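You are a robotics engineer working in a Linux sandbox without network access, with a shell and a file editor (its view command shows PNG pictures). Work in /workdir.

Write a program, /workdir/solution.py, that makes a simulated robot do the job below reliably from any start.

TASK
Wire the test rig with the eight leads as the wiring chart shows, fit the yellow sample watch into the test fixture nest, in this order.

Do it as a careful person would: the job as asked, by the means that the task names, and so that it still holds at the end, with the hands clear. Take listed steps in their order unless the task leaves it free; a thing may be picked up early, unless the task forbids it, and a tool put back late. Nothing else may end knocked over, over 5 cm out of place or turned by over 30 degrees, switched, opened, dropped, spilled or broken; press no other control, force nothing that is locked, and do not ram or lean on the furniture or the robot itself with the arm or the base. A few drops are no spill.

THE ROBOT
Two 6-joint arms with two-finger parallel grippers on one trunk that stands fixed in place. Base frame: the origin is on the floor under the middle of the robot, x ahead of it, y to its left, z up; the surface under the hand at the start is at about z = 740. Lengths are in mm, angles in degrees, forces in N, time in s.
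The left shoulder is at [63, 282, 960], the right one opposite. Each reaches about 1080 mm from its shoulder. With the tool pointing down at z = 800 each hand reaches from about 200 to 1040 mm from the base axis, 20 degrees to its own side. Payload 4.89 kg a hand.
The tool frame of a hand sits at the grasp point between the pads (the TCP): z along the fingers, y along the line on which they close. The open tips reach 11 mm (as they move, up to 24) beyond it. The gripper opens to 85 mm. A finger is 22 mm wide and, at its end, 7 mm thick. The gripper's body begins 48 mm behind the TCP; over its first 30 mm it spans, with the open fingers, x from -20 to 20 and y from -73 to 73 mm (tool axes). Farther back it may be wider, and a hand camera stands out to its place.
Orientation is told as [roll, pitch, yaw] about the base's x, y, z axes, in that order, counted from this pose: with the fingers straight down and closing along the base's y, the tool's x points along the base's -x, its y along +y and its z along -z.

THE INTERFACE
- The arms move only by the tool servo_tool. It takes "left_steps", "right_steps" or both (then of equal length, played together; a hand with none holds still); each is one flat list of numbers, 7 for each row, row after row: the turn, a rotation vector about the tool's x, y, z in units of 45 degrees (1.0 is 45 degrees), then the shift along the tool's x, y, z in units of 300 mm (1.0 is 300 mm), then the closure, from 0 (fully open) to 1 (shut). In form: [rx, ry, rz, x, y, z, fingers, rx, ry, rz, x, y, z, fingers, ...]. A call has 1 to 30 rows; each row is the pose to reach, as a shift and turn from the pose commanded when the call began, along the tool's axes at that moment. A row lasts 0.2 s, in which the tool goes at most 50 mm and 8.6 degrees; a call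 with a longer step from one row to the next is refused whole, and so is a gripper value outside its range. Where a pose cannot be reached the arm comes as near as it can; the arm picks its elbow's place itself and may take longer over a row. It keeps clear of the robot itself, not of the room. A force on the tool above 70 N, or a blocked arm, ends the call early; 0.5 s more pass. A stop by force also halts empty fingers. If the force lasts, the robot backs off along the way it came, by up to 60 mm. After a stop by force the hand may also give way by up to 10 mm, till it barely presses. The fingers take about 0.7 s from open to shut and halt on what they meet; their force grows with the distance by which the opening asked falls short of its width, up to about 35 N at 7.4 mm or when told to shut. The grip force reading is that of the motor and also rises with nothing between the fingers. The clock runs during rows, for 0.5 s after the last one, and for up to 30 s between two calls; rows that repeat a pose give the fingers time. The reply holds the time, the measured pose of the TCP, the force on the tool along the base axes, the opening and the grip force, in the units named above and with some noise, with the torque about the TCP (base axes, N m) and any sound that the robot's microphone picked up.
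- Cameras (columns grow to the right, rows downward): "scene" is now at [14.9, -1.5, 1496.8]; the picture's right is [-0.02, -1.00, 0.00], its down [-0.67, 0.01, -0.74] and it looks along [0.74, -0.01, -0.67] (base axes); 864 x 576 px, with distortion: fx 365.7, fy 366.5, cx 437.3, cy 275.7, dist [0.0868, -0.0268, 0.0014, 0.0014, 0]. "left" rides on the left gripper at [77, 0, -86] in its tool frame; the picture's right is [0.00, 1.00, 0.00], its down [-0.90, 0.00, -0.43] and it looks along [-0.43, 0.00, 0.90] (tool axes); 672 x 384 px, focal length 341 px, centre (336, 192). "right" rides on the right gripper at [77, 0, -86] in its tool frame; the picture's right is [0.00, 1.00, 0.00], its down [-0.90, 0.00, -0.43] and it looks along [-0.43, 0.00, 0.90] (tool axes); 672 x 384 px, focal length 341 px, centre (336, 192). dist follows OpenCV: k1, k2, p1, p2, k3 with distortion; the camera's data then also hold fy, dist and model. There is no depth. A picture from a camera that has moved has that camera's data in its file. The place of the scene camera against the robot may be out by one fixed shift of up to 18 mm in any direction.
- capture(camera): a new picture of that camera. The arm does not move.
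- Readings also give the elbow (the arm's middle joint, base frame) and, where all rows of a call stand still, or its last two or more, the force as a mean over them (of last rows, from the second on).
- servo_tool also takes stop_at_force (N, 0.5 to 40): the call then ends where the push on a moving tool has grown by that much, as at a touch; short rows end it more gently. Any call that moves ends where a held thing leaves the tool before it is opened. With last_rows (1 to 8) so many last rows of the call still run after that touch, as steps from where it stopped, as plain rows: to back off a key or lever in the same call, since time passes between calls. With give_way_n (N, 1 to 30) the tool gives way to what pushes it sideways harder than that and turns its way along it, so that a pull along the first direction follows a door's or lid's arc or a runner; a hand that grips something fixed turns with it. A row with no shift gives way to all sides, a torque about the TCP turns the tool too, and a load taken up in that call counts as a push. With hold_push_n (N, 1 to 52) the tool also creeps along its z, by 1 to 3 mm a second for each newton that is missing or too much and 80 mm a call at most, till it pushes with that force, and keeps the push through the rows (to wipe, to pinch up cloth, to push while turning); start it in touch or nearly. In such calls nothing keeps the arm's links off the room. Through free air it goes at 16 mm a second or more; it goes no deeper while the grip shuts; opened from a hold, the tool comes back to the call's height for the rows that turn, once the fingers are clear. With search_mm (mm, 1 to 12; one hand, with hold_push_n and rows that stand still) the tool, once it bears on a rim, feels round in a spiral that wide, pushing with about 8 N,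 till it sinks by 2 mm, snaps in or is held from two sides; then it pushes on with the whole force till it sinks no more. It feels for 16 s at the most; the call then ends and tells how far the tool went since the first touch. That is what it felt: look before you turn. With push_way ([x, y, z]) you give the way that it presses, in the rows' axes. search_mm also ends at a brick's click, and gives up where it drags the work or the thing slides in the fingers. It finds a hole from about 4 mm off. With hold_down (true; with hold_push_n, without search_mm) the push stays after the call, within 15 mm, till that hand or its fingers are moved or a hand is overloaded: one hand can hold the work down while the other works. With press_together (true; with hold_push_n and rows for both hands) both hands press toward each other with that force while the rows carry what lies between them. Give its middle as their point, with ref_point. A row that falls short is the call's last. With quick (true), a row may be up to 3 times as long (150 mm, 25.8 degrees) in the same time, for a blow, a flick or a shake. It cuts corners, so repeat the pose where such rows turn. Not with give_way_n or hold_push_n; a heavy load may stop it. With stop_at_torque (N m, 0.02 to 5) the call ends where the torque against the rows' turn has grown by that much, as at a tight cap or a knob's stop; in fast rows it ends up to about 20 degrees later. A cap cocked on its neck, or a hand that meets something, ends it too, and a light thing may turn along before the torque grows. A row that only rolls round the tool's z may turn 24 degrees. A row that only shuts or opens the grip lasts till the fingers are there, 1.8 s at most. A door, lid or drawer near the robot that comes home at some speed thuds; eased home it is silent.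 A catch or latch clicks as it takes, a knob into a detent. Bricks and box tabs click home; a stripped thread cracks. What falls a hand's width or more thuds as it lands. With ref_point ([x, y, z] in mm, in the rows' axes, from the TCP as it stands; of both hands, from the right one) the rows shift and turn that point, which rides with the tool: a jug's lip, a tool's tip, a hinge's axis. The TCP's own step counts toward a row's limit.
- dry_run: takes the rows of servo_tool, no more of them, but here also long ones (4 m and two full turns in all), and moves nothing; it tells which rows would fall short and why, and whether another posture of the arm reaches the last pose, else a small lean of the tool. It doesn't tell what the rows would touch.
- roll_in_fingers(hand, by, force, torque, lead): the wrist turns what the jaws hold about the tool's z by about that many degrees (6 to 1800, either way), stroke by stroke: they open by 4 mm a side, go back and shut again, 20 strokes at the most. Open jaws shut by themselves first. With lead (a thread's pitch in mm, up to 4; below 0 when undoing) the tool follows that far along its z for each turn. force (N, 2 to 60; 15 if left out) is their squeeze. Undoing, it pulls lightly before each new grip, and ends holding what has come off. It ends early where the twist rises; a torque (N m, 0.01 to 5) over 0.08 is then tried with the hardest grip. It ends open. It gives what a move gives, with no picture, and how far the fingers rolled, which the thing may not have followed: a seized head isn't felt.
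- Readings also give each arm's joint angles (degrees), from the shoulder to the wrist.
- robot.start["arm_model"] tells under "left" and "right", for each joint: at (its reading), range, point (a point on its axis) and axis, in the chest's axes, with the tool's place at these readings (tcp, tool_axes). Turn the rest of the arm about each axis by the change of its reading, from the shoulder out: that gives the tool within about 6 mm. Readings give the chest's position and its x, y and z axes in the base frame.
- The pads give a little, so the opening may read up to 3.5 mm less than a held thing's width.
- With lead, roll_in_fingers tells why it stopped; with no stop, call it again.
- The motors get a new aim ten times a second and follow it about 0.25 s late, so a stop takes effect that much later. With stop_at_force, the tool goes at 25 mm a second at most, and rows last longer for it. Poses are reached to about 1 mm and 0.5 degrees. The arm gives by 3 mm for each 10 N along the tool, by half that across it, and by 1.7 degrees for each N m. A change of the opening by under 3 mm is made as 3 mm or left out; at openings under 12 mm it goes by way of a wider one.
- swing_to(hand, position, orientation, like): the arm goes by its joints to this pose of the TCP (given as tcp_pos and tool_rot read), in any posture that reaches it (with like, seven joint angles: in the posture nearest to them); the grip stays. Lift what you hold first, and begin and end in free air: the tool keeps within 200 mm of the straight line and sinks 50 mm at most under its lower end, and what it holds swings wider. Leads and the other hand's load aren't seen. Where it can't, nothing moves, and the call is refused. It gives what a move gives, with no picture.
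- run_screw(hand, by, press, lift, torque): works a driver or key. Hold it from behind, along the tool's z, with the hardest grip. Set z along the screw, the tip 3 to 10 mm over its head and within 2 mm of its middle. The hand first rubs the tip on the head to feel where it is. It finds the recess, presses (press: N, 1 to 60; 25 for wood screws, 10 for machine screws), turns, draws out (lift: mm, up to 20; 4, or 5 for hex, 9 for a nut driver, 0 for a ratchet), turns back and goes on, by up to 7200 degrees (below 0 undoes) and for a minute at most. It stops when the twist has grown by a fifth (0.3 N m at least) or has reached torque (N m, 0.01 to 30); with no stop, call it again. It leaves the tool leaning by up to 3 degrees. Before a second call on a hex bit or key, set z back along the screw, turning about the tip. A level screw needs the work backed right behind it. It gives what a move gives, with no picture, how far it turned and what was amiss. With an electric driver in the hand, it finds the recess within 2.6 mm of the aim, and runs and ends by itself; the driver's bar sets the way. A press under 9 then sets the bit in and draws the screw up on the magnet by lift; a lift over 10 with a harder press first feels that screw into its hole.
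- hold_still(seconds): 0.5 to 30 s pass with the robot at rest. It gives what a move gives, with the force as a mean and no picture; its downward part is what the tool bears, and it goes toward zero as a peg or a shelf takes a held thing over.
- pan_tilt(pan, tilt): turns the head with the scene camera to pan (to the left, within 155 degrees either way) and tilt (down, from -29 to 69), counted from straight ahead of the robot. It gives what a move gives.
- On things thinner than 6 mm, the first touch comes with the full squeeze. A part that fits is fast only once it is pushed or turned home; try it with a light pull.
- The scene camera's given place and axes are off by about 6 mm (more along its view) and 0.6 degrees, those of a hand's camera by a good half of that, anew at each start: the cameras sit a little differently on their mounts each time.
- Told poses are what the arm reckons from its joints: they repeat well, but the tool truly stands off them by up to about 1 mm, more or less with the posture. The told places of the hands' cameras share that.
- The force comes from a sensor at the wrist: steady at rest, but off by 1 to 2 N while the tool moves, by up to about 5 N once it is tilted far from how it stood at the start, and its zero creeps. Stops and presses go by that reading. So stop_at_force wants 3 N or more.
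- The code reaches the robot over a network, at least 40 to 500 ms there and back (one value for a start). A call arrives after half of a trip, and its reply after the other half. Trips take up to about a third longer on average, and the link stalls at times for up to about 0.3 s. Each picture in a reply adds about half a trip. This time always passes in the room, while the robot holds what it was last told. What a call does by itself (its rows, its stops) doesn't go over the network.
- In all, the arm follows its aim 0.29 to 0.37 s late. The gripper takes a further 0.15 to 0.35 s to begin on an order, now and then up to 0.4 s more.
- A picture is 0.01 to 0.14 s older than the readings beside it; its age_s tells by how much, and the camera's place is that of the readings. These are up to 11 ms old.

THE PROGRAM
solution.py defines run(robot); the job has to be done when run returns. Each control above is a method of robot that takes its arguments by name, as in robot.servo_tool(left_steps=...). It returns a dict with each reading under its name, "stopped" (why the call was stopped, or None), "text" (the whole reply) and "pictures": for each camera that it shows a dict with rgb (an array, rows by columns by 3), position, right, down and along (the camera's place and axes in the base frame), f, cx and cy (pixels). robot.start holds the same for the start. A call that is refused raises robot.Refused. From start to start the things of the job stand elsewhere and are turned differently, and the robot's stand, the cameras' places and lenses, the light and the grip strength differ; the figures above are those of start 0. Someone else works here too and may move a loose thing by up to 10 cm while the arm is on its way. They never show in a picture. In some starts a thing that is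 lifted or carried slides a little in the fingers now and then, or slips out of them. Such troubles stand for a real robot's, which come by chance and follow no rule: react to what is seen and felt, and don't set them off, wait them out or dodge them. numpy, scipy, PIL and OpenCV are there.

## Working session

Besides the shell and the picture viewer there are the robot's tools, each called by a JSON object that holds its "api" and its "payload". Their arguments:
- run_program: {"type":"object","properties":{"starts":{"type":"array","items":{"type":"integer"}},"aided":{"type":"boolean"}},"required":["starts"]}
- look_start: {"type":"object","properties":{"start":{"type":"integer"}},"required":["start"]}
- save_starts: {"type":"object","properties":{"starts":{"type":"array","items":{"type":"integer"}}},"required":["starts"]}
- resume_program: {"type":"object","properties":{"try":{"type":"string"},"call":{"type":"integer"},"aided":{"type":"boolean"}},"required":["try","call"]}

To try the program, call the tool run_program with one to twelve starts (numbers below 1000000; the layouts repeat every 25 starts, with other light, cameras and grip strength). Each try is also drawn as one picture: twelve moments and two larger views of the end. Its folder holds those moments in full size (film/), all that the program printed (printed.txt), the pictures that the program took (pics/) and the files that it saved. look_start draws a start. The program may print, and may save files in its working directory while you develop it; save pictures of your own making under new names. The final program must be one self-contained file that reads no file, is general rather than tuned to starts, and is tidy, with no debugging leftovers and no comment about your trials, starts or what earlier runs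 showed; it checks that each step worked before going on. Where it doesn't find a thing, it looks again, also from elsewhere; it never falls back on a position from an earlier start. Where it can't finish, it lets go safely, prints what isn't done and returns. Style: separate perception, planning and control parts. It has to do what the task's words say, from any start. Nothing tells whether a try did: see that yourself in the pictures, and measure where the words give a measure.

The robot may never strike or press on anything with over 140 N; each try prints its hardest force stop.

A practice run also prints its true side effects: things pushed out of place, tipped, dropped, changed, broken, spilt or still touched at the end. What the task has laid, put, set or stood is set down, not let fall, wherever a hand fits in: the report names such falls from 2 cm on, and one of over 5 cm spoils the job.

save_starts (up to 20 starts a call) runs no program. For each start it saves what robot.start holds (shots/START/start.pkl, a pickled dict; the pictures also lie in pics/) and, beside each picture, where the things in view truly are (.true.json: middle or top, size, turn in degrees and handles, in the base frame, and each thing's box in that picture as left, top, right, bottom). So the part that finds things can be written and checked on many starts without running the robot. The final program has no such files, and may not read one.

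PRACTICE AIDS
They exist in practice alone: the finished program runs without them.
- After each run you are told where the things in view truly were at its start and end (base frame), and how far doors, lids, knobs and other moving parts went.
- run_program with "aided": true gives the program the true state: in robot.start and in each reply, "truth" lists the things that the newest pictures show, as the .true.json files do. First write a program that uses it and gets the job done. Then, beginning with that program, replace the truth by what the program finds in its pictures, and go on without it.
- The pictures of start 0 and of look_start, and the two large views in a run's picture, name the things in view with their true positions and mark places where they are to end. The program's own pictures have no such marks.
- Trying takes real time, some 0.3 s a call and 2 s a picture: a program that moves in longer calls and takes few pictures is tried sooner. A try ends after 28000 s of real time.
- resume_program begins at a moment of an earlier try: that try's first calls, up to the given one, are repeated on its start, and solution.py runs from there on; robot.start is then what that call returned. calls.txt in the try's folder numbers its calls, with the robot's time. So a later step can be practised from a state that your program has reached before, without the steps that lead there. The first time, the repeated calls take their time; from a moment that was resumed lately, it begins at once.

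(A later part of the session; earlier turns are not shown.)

{"api": "run_program", "payload": {"starts": [0], "aided": true}}

```text
start 0: the program ran to its end; ended at 29 s after 26 calls; force stops 1, the hardest at 133 N; side effects: none; picture: runs/002_start0/film.png
truly, at the start (base frame, mm): red lead middle [840.0, 303.0, 744.0]; red plug middle [753.0, 372.0, 747.0], turned -97.0 degrees; red plug middle [748.0, 329.0, 747.0], turned -97.0 degrees; black lead middle [763.0, 65.0, 743.0]; black plug middle [657.0, 88.0, 747.0], turned -91.0 degrees; black plug middle [656.0, 44.0, 747.0], turned -91.0 degrees; yellow lead middle [778.0, 366.0, 743.0]; yellow plug middle [675.0, 370.0, 747.0], turned -92.0 degrees; yellow plug middle [674.0, 326.0, 747.0], turned -92.0 degrees; orange lead middle [868.0, 170.0, 743.0]; orange plug middle [795.0, 175.0, 747.0], turned -86.0 degrees; orange plug middle [797.0, 131.0, 747.0], turned -86.0 degrees; blue lead middle [788.0, -214.0, 743.0]; blue plug middle [687.0, -169.0, 747.0], turned -103.0 degrees; blue plug middle [677.0, -212.0, 747.0], turned -103.0 degrees; white lead middle [797.0, -19.0, 743.0]
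truly, at the end (base frame, mm): red lead middle [840.0, 303.0, 744.0]; red plug middle [753.0, 372.0, 747.0], turned -97.0 degrees; red plug middle [749.0, 331.0, 747.0], turned -100.0 degrees; black lead middle [763.0, 65.0, 743.0]; black plug middle [657.0, 88.0, 747.0], turned -91.0 degrees; black plug middle [656.0, 44.0, 747.0], turned -91.0 degrees; yellow lead middle [778.0, 366.0, 743.0]; yellow plug middle [675.0, 370.0, 747.0], turned -92.0 degrees; yellow plug middle [674.0, 326.0, 747.0], turned -90.0 degrees; orange lead middle [868.0, 170.0, 743.0]; orange plug middle [795.0, 175.0, 747.0], turned -86.0 degrees; orange plug middle [797.0, 131.0, 747.0], turned -86.0 degrees; blue lead middle [788.0, -214.0, 743.0]; blue plug middle [687.0, -169.0, 747.0], turned -103.0 degrees; blue plug middle [677.0, -212.0, 747.0], turned -103.0 degrees; white lead middle [797.0, -19.0, 743.0]
2.0], [898.0, 271.0, 742.0]], 'top_z': 747.0}, {'name': 'red plug', 'centre': [753.0, 372.0, 747.0], 'size': [14.0, 14.0, 48.0], 'yaw': -97.0, 'tilt': 90, 'foot_top_z': [740.0, 754.0]}, {'name': 'red plug', 'centre': [749.0, 331.0, 747.0], 'size': [14.0, 14.0, 48.0], 'yaw': -100.0, 'tilt': 90, 'foot_top_z': [740.0, 754.0]}, {'name': 'black lead', 'centre': [763.0, 65.0, 743.0], 'corners': [[833.0, 81.0, 742.0], [679.0, 87.0, 747.0], [678.0, 43.0, 747.0], [834.0, 50.0, 742.0]], 'top_z': 747.0}, {'name': 'black plug', 'centre': [657.0, 88.0, 747.0], 'size': [14.0, 14.0, 48.0], 'yaw': -91.0, 'tilt': 90, 'foot_top_z': [740.0, 754.0]}, {'name': 'black plug', 'centre': [656.0, 44.0, 747.0], 'size': [14.0, 14.0, 48.0], 'yaw': -91.0, 'tilt': 90, 'foot_top_z': [740.0, 754.0]}, {'name': 'yellow lead', 'centre': [778.0, 366.0, 743.0], 'corners': [[838.0, 399.0, 742.0], [697.0, 369.0, 747.0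], [696.0, 326.0, 747.0], [850.0, 365.0, 742.0]], 'top_z': 747.0}, {'name': 'yellow plug', 'centre': [675.0, 370.0, 747.0], 'size': [14.0, 14.0, 48.0], 'yaw': -92.0, 'tilt': 90, 'foot_top_z': [740.0, 754.0]}, {'name': 'yellow plug', 'centre': [674.0, 326.0, 747.0], 'size': [14.0, 14.0, 48.0], 'yaw': -90.0, 'tilt': 90, 'foot_top_z': [740.0, 754.0]}, {'name': 'orange lead', 'centre': [868.0, 170.0, 743.0], 'corners': [[887.0, 230.0, 742.0], [844.0, 236.0, 742.0], [819.0, 133.0, 747.0], [890.0, 100.0, 742.0]], 'top_z': 747.0}, {'name': 'orange plug', 'centre': [795.0, 175.0, 747.0], 'size': [14.0, 14.0, 48.0], 'yaw': -86.0, 'tilt': 90, 'foot_top_z': [740.0, 754.0]}, {'name': 'orange plug', 'centre': [797.0, 131.0, 747.0], 'size': [14.0, 14.0, 48.0], 'yaw': -86.0, 'tilt': 90, 'foot_top_z': [740.0, 754.0]}, {'name': 'blue lead', 'centre': [788.0, -214.0, 743.0], 'corners': [[710.0, -174.0, 747.0], [701.0, -217.0, 747.0], [853.0, -241.0, 742.0], [860.0, -217.0, 742.0]], 'top_z': 747.0}, {'name': 'blue plug', 'centre': [687.0, -169.0, 747.0], 'size': [14.0, 14.0, 52.0], 'yaw': -103.0, 'tilt': 90, 'foot_top_z': [740.0, 754.0]}, {'name': 'blue plug', 'centre': [677.0, -212.0, 747.0], 'size': [14.0, 14.0, 52.0], 'yaw': -103.0, 'tilt': 90, 'foot_top_z': [740.0, 754.0]}, {'name': 'white lead', 'centre': [797.0, -19.0, 743.0], 'corners': [[713.0, 7.0, 747.0], [711.0, -37.0, 747.0], [867.0, -36.0, 742.0], [867.0, -4.0, 742.0]], 'top_z': 747.0}]
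right t 29.0 at [ 700.  -250.2  950.7] err [ 0.  -0.2  0.7] [ 0.   0.  -0.2] w 85.1 F [ 0.8  0.1 -0.2] q [3.2, 26.0, 0.0, 86.4, 112.3, 90.0, 3.3] pics []
```

```bash
cd /workdir/runs/002_start0; ls . pics film; grep -v "^\[{" printed.txt | cut -c1-400; cut -c1-200 calls.txt
```

```text
.:
calls.txt
film
film.png
pics
printed.txt
solution.py

film:
00_0s.png
01_0s.png
02_6s.png
03_6s.png
04_13s.png
05_13s.png
06_20s.png
07_20s.png
08_26s.png
09_26s.png
10_29s.png
11_29s.png

pics:
000_left.json
000_left.png
000_right.json
000_right.png
000_scene.json
000_scene.png
002_left.json
002_left.png
004_left.json
004_left.png
007_left.json
007_left.png
009_left.json
009_left.png
011_left.json
011_left.png
015_left.json
015_left.png
017_left.json
017_left.png
019_left.json
019_left.png
023_right.json
023_right.png
025_right.json
025_right.png
029_right.json
029_right.png
left t 2.0 at [759.4 249.5 900.8] err [-0.6 -0.5  0.8] [0.  0.2 0. ] w 85.1 F [-0.6  0.   1.5] q [3.6, 30.2, 0.0, 102.6, 162.5, 91.8, 3.1] pics []
time: 2.0
left_tcp_pos: [759.4, 249.5, 900.8]
left_tool_rot: [0.0, -29.8, 0.0]
left_wrist_force: [-0.6, 0.0, 1.5]
left_wrist_torque: [0.04, 0.03, -0.01]
left_width: 85.1
left_grasp_force: 0.1
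left_joint angles: [3.6, 30.2, 0.0, 102.6, 162.5, 91.8, 3.1]
left_elbow: [272.8, 399.9, 1327.0]
right_tcp_pos: [664.7, -265.3, 1027.6]
right_tool_rot: [0.0, 0.0, 0.0]
right_wrist_force: [0.3, 0.0, 0.1]
right_wrist_torque: [0.01, 0.04, 0.0]
right_width: 85.1
right_grasp_force: 0.0
right_joint angles: [2.0, 17.7, 0.0, 86.4, 104.1, 90.0, 2.0]
right_elbow: [189.1, -409.0, 1365.2]
left joints allow a turn about the tool's z of: [170.0, -170.0]
chest position: [0.1, -0.2, 959.9]
chest axes: [[1.0, 0.0, -0.0001], [0.0, 1.0, 0.0], [0.0001, 0.0, 1.0]]
head pan, tilt: [-0.9, 42.4]
['stopped', 'text', 'time', 'left_tcp_pos', 'left_tool_rot', 'left_wrist_force', 'left_wrist_torque', 'left_width', 'left_grasp_force', 'left_joint angles', 'left_elbow', 'right_tcp_pos', 'right_tool_rot', 'right_wrist_force', 'right_wrist_torque', 'right_width', 'right_grasp_force', 'right_joint angles', 'right_elbow', "left joints allow a turn about the tool's z of", 'chest position', 'chest axe
taken
left t 4.2 at [829.9 249.6 799.7] err [-0.1 -0.4 -0.3] [-0.2  0.1  0. ] w 14.4 F [-0.8  0.1  1.6] q [3.3, 48.7, 0.0, 95.9, 184.5, 92.0, 2.7] pics []
left t 6.5 at [830.5  99.5 810.2] err [ 0.5 -0.5  0.2] [-0.2  0.1  0. ] w 85.1 F [-0.5  0.4  1.6] q [16.3, 52.2, 0.0, 85.0, 176.0, 100.2, 12.8] pics []
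left t 8.6 at [915.   44.5 886.6] err [-15.    9.5 -13.4] [ 0.2 -6.2  0.1] w 85.1 F [-0.1  0.3  1. ] q [15.9, 76.5, 0.0, 5.0, 87.4, 91.9, 16.0] pics []
left t 9.7 at [914.4  44.9 885.8] err [-35.6   9.9  25.8] [ -0.3 -25.7   0.2] w 85.1 F [-0.1 -0.3  0.7] q [15.8, 76.9, 0.0, 4.1, 86.6, 91.2, 15.9] pics []
left t 12.9 at [671.8 359.7 813.3] err [-28.2   9.7 -86.7] [ -0.3 -26.   -0.3] w 85.1 F [-0.2 -0.6  1.2] q [-8.6, 29.6, 0.0, 121.2, 176.4, 85.9, -7.9] pics []
STOP stopped in row 3 (left hand): the force on the tool passed its limit at 133 N (the readings are from after the stop); the commanded pose is now the measured one
left t 14.3 at [717.8 359.9 752.7] err [0. 0. 0.] [0. 0. 0.] w 85.1 F [-2.4  0.   4.1] q [-6.9, 39.5, 0.0, 104.0, 154.0, 88.8, -6.9] pics []
left t 16.0 at [760.1 460.  829.7] err [ 0.1  0.  -0.3] [-0.3  0.  -0.2] w 85.1 F [-0.4 -0.2  0.7] q [-14.4, 38.5, 0.0, 85.8, 124.2, 89.7, -14.6] pics []
left t 17.8 at [739.8 459.6 789.6] err [-0.2 -0.4 -0.4] [-0.2  0.1 -0.1] w 85.1 F [-0.3  0.6  1.8] q [-19.1, 41.8, 0.0, 116.1, 196.2, 77.7, -14.9] pics []
left t 19.7 at [700.  400.1 949. ] err [ 0.   0.1 -1. ] [-0.1  0.  -0.3] w 85.1 F [-0.1  0.3  1. ] q [-10.4, 23.2, 0.0, 90.7, 114.0, 89.9, -10.7] pics []
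right t 22.3 at [829.6 -49.8 810.7] err [-0.4  0.2  0.7] [ 0.1  0.1 -0.2] w 85.1 F [0.7 0.  0.2] q [20.3, 54.3, 0.0, 80.0, 172.3, 102.9, 16.1] pics []
right t 23.9 at [ 829.2 -199.7  810.3] err [-0.8  0.3  0.3] [ 0.2 -0.1 -0.1] w 85.1 F [ 0.5  0.1 -0.1] q [7.9, 48.8, 0.0, 93.2, 181.8, 94.9, 6.2] pics []
right t 25.8 at [ 699.8 -190.1  901.2] err [-0.2 -0.1  1.2] [ 0.1 -0.2 -0.1] w 85.1 F [ 0.9  0.  -0.2] q [8.4, 30.9, 0.0, 86.7, 117.8, 89.9, 8.5] pics []
right t 27.1 at [ 720.1 -189.6  800.1] err [0.1 0.4 0.1] [-0.1  0.  -0.1] w 85.1 F [-0.1  0.3  0. ] q [7.3, 49.2, 0.0, 67.5, 96.8, 87.5, 7.0] pics []
right t 29.0 at [ 700.  -250.2  950.7] err [ 0.  -0.2  0.7] [ 0.   0.  -0.2] w 85.1 F [ 0.8  0.1 -0.2] q [3.2, 26.0, 0.0, 86.4, 112.3, 90.0, 3.3] pics []
1 2.0 s servo_tool
2 2.0 s capture
3 4.2 s servo_tool
4 4.3 s capture
5 6.5 s servo_tool
6 6.6 s capture
7 8.6 s servo_tool
8 8.7 s capture
9 9.7 s servo_tool
10 9.7 s capture
11 12.9 s servo_tool
12 14.3 s servo_tool
13 14.4 s capture
14 16.0 s servo_tool
15 16.0 s capture
16 17.8 s servo_tool
17 17.9 s capture
18 19.7 s servo_tool
19 22.3 s servo_tool
20 22.3 s capture
21 23.9 s servo_tool
22 24.0 s capture
23 25.8 s servo_tool
24 27.1 s servo_tool
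25 27.2 s capture
26 29.0 s servo_tool
```

View /workdir/runs/002_start0/film.png

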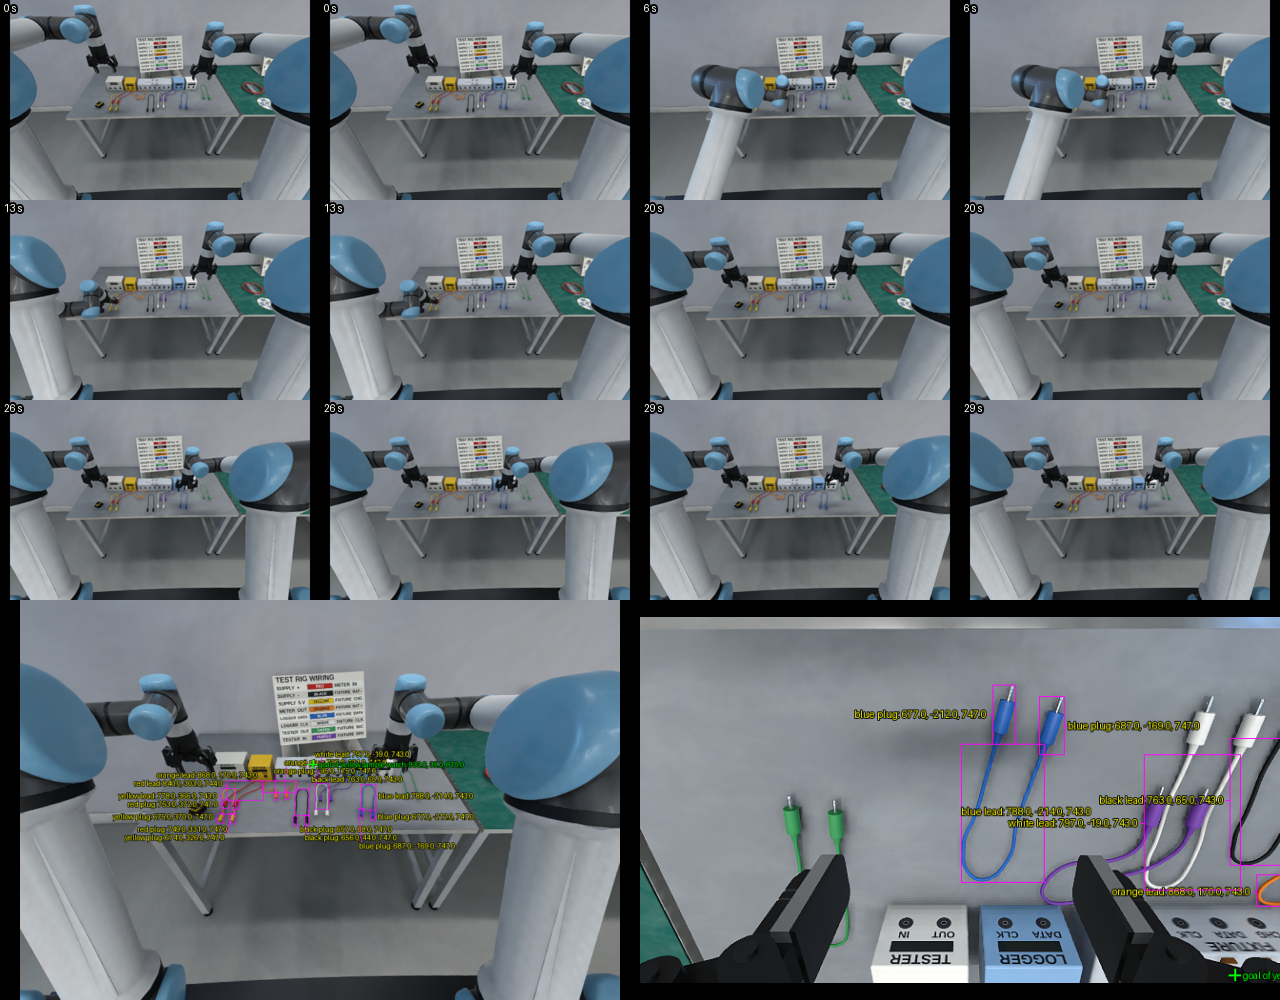

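```bash
cd /workdir; cat > dev/mont.py <<'EOF'
import sys, cv2, numpy as np, os
out=sys.argv[1]; cols=int(sys.argv[2]); sc=float(sys.argv[3]); fs=sys.argv[4:]
ims=[]
for f in fs:
    im=cv2.imread(f)
    if 'scene' not in f and 'film' not in f and '/pics/' in f: im=np.ascontiguousarray(im[::-1,::-1])
    im=cv2.resize(im,None,fx=sc,fy=sc,interpolation=cv2.INTER_CUBIC if sc>=1 else cv2.INTER_AREA)
    cv2.putText(im,os.path.basename(f)[:-4],(5,im.shape[0]-8),0,0.5,(0,255,255),1)
    ims.append(im)
h=max(i.shape[0] for i in ims); w=max(i.shape[1] for i in ims)
ims=[cv2.copyMakeBorder(i,0,h-i.shape[0],0,w-i.shape[1],0) for i in ims]
while len(ims)%cols: ims.append(np.zeros_like(ims[0]))
cv2.imwrite(out,np.vstack([np.hstack(ims[i:i+cols]) for i in range(0,len(ims),cols)]))
EOF
P=runs/002_start0/pics; python3 dev/mont.py tmp/a.png 2 1.1 $P/002_left.png $P/004_left.png $P/007_left.png $P/009_left.png $P/017_left.png $P/019_left.png $P/023_right.png $P/029_right.png
```

```text
(no output)
```

View /workdir/tmp/a.png

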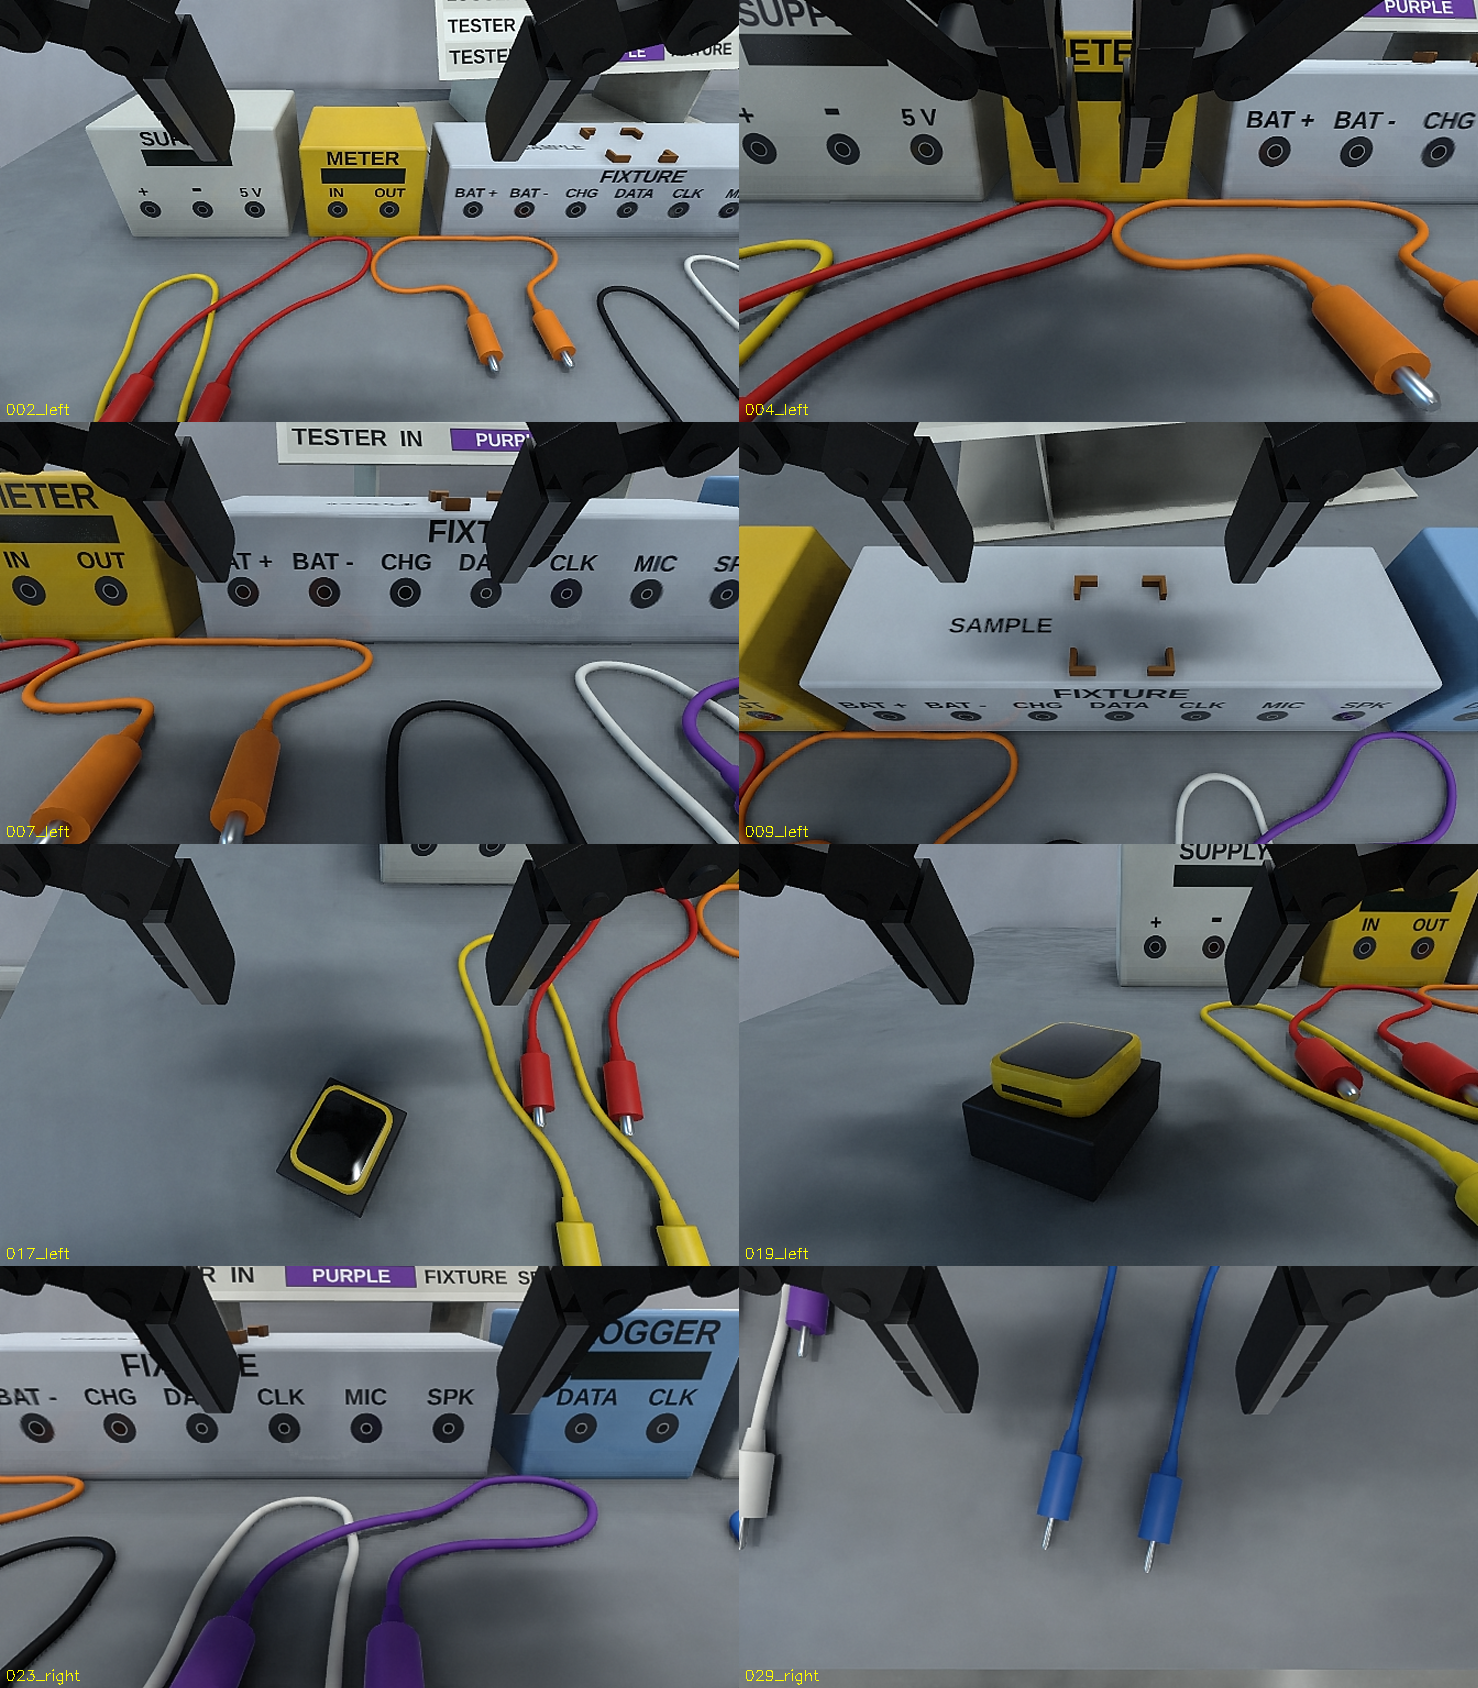

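```bash
cd /workdir; cat > dev/util.py <<'EOF'
import numpy as np, cv2, json
def load(path):
    path=path.replace('.png','')
    d=json.load(open(path+'.json')); d={k:(np.array(v) if isinstance(v,list) else v) for k,v in d.items()}
    d['rgb']=np.ascontiguousarray(cv2.imread(path+'.png')[:,:,::-1]); return d
def ray(d,u,v):
    r=d['along']+d['right']*(u-d['cx'])/d['f']+d['down']*(v-d['cy'])/d['f']; return r/np.linalg.norm(r)
def proj(d,P):
    q=np.asarray(P,float)-d['position']; z=q@d['along']; return np.stack([d['cx']+d['f']*(q@d['right'])/z,d['cy']+d['f']*(q@d['down'])/z],-1)
def tri(obs):
    A=np.zeros((3,3)); b=np.zeros(3)
    for d,u,v in obs:
        r=ray(d,u,v); M=np.eye(3)-np.outer(r,r); A+=M; b+=M@d['position']
    return np.linalg.solve(A,b)
def ortho(d,origin,a,b,na,nb,s):
    A,B=np.meshgrid(np.arange(na)*s,np.arange(nb)*s)
    P=np.array(origin)+A[...,None]*np.array(a)+B[...,None]*np.array(b)
    uv=proj(d,P).astype(np.float32)
    return cv2.remap(d['rgb'],uv[...,0],uv[...,1],cv2.INTER_CUBIC)
EOF
python3 -c "
import sys; sys.path.insert(0,'dev')
from util import *
P='runs/002_start0/pics/'
D={k:load(P+k) for k in ['002_left','004_left','007_left','009_left','023_right','025_right']}
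def M(k,x,y,col,row): return (D[k],671-(x-739*col+.5)/1.1+.5,383-(y-422*row+.5)/1.1+.5)
print(tri([M('002_left',150,209,0,0),M('004_left',759,149,1,0)]))
print(tri([M('002_left',202,209,0,0),M('004_left',843,149,1,0)]))
print(tri([M('002_left',255,209,0,0),M('004_left',926,150,1,0)]))
print(tri([M('002_left',337,209,0,0),M('007_left',29,590,0,1)]))
print(tri([M('002_left',389,209,0,0),M('007_left',111,591,0,1)]))
print(tri([M('002_left',473,209,0,0),M('007_left',243,592,0,1),M('004_left',1275,151,1,0),M('009_left',889,715,1,1)]))
print(tri([M('002_left',525,209,0,0),M('007_left',324,592,0,1),M('009_left',966,715,1,1)]))
print(tri([M('002_left',576,209,0,0),M('007_left',405,592,0,1),M('009_left',1043,715,1,1)]))
print(tri([M('002_left',679,209,0,0),M('007_left',566,593,0,1),M('009_left',1196,715,1,1)]))
ims=[ortho(D[k],[900,420,870],[0,-1,0],[0,0,-1],1500,280,0.5) for k in ['002_left','004_left','007_left','023_right','025_right']]
im=np.vstack(ims)
for i in range(0,1500,100): cv2.line(im,(i,0),(i,1400),(255,0,0),1); cv2.putText(im,str(420-i//2),(i+2,12),0,.4,(255,0,0))
cv2.imwrite('tmp/a.png',im[:,:,::-1])
"
python3 -c "
import json,numpy as np
for s in range(12):
    t=json.load(open(f'/workdir/shots/{s}/pics/000_scene.true.json'))
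    print(s,[(x['name'][:3],*[int(v) for v in x['centre']],int(x['yaw']),x['tilt']) for x in t['things'] if 'plug' in x['name']])
"
```

```text
[901.09176717 426.44383939 764.0094475 ]
[900.99150027 384.01053827 764.10915066]
[900.29258045 341.23855898 764.1588416 ]
[900.98348812 275.04982657 764.18871475]
[901.16226917 232.90631072 763.87229014]
[899.10429736 165.0132702  764.49295593]
[898.77958349 122.91661137 764.6813817 ]
[899.12819556  81.22568661 764.43471195]
[899.46768176  -2.22417208 764.20940481]
0 [('red', 753, 372, 747, -97, 90), ('red', 748, 329, 747, -97, 90), ('bla', 657, 88, 747, -91, 90), ('bla', 656, 44, 747, -91, 90), ('yel', 675, 370, 747, -92, 90), ('yel', 674, 326, 747, -92, 90), ('ora', 795, 175, 747, -86, 90), ('ora', 797, 131, 747, -86, 90), ('blu', 687, -169, 747, -103, 90), ('blu', 677, -212, 747, -103, 90)]
1 [('red', 677, 341, 747, -115, 90), ('red', 658, 301, 747, -115, 90), ('bla', 745, 169, 747, -79, 90), ('bla', 753, 126, 747, -79, 90), ('yel', 786, 368, 747, -89, 90), ('yel', 787, 324, 747, -89, 90), ('ora', 728, 265, 747, -72, 90), ('ora', 741, 223, 747, -72, 90), ('blu', 716, -128, 747, -83, 90), ('blu', 721, -172, 747, -83, 90)]
2 [('red', 766, 263, 747, -68, 90), ('red', 782, 223, 747, -68, 90), ('bla', 663, 50, 747, -53, 90), ('bla', 690, 15, 747, -53, 90), ('yel', 698, 382, 747, -109, 90), ('yel', 684, 341, 747, -109, 90), ('ora', 766, 121, 747, -69, 90), ('ora', 781, 80, 747, -69, 90), ('blu', 731, -246, 747, -73, 90), ('blu', 744, -288, 747, -73, 90)]
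3 [('red', 781, 212, 747, -67, 90), ('red', 798, 172, 747, -67, 90), ('bla', 784, -18, 747, -70, 90), ('bla', 799, -60, 747, -70, 90), ('yel', 691, 306, 747, -82, 90), ('yel', 697, 263, 747, -82, 90), ('ora', 724, 79, 747, -56, 90), ('ora', 748, 43, 747, -56, 90), ('blu', 696, -297, 747, -121, 90), ('blu', 673, -335, 747, -121, 90)]
4 [('red', 758, 261, 747, -88, 90), ('red', 759, 217, 747, -88, 90), ('bla', 702, 58, 747, -61, 90), ('bla', 723, 19, 747, -61, 90), ('yel', 753, 347, 747, -106, 90), ('yel', 741, 304, 747, -106, 90), ('ora', 757, 185, 747, -94, 90), ('ora', 754, 141, 747, -94, 90), ('blu', 788, -236, 747, -103, 90), ('blu', 777, -279, 747, -103, 90)]
5 [('red', 777, 221, 747, -122, 90), ('red', 754, 183, 747, -122, 90), ('bla', 801, 42, 747, -115, 90), ('bla', 782, 2, 747, -115, 90), ('yel', 674, 373, 747, -94, 90), ('yel', 670, 329, 747, -94, 90), ('ora', 707, 138, 747, -80, 90), ('ora', 715, 95, 747, -80, 90), ('blu', 736, -243, 747, -96, 90), ('blu', 731, -287, 747, -96, 90)]
6 [('red', 703, 147, 747, -73, 90), ('red', 716, 105, 747, -73, 90), ('bla', 752, -41, 747, -122, 90), ('bla', 729, -79, 747, -122, 90), ('yel', 758, 234, 747, -91, 90), ('yel', 757, 190, 747, -91, 90), ('ora', 790, 54, 747, -108, 90), ('ora', 776, 12, 747, -108, 90), ('blu', 733, -327, 747, -67, 90), ('blu', 750, -368, 747, -67, 90)]
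7 [('red', 748, 189, 747, -94, 90), ('red', 744, 145, 747, -94, 90), ('bla', 737, 10, 747, -80, 90), ('bla', 745, -33, 747, -80, 90), ('yel', 682, 306, 747, -63, 90), ('yel', 702, 267, 747, -63, 90), ('ora', 651, 28, 747, -85, 90), ('ora', 655, -16, 747, -85, 90), ('blu', 806, -359, 747, -81, 90), ('blu', 813, -403, 747, -81, 90)]
8 [('red', 749, 237, 747, -77, 90), ('red', 759, 194, 747, -77, 90), ('bla', 770, 78, 747, -108, 90), ('bla', 757, 36, 747, -108, 90), ('yel', 679, 277, 747, -116, 90), ('yel', 660, 238, 747, -116, 90), ('ora', 694, 163, 747, -92, 90), ('ora', 693, 119, 747, -92, 90), ('blu', 683, -229, 747, -102, 90), ('blu', 673, -272, 747, -102, 90)]
9 [('red', 790, 262, 747, -116, 90), ('red', 771, 223, 747, -116, 90), ('bla', 768, 173, 747, -98, 90), ('bla', 761, 130, 747, -98, 90), ('yel', 685, 399, 747, -75, 90), ('yel', 696, 357, 747, -75, 90), ('ora', 690, 121, 747, -122, 90), ('ora', 667, 83, 747, -122, 90), ('blu', 760, -252, 747, -89, 90), ('blu', 761, -296, 747, -89, 90)]
10 [('red', 764, 224, 747, -98, 90), ('red', 757, 180, 747, -98, 90), ('bla', 699, -13, 747, -90, 90), ('bla', 690, -54, 747, -91, 90), ('yel', 686, 349, 747, -72, 90), ('yel', 700, 307, 747, -72, 90), ('ora', 726, 99, 747, -131, 90), ('ora', 701, 65, 747, -128, 90), ('blu', 767, -299, 747, -101, 90), ('blu', 758, -342, 747, -101, 90)]
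11 [('red', 804, 229, 747, -80, 90), ('red', 811, 185, 747, -80, 90), ('bla', 811, -20, 747, -96, 90), ('bla', 807, -64, 747, -96, 90), ('yel', 728, 411, 747, -59, 90), ('yel', 751, 373, 747, -59, 90), ('ora', 653, 164, 747, -79, 90), ('ora', 662, 121, 747, -79, 90), ('blu', 711, -219, 747, -73, 90), ('blu', 724, -261, 747, -73, 90)]
```

View /workdir/tmp/a.png

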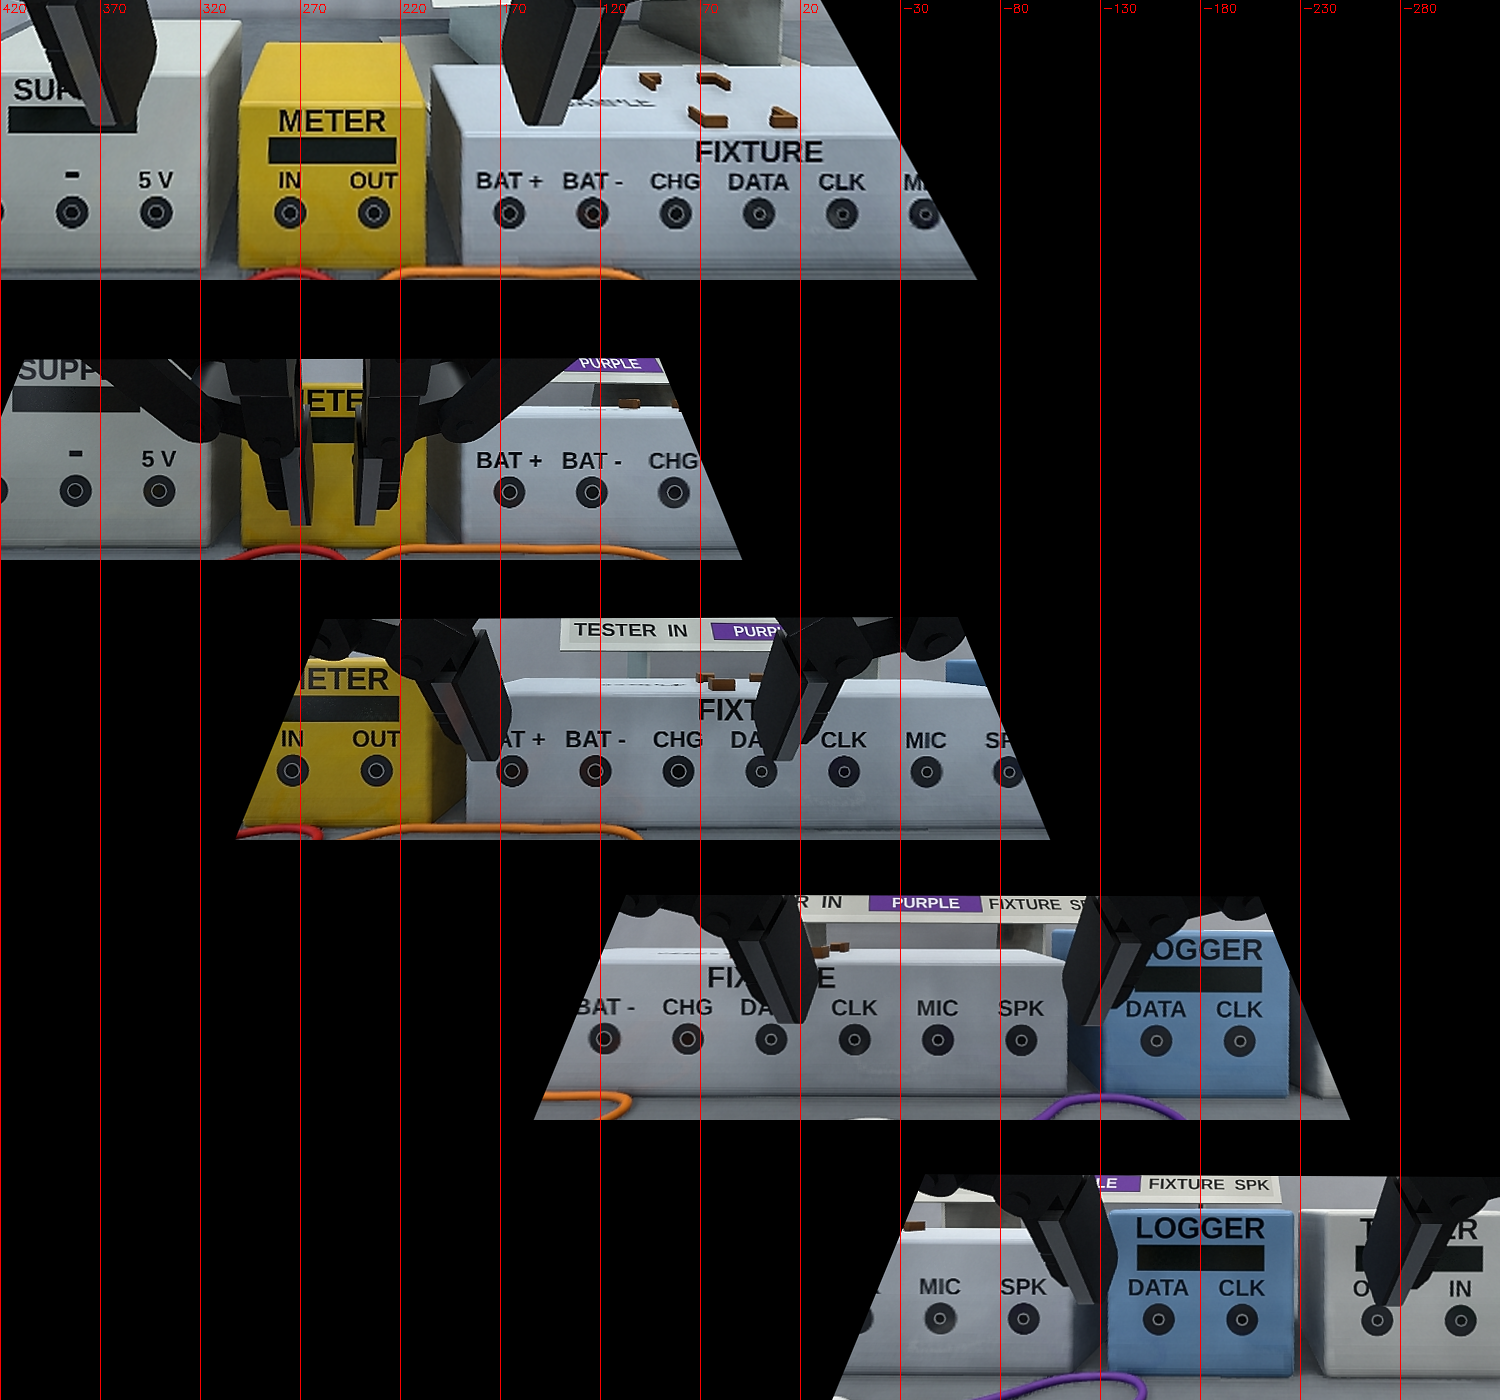

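```bash
cd /workdir; python3 -c "
import sys; sys.path.insert(0,'dev')
from util import *
ims=[]
for s in range(12):
    a=ortho(load(f'shots/{s}/pics/000_left'),[1000,650,740],[0,-1,0],[-1,0,0],660,240,1.85)
    b=ortho(load(f'shots/{s}/pics/000_right'),[1000,650,740],[0,-1,0],[-1,0,0],660,240,1.85)
    im=a.copy(); im[:,350:]=b[:,350:]
    for x in (900,600): cv2.line(im,(0,int((1000-x)/1.85)),(660,int((1000-x)/1.85)),(255,0,0),1)
    cv2.putText(im,str(s),(5,20),0,.6,(255,0,0),2)
    ims.append(im)
cv2.imwrite('tmp/a.png',np.vstack([np.hstack(ims[i:i+2]) for i in range(0,12,2)])[:,:,::-1])
"
```

```text
(no output)
```

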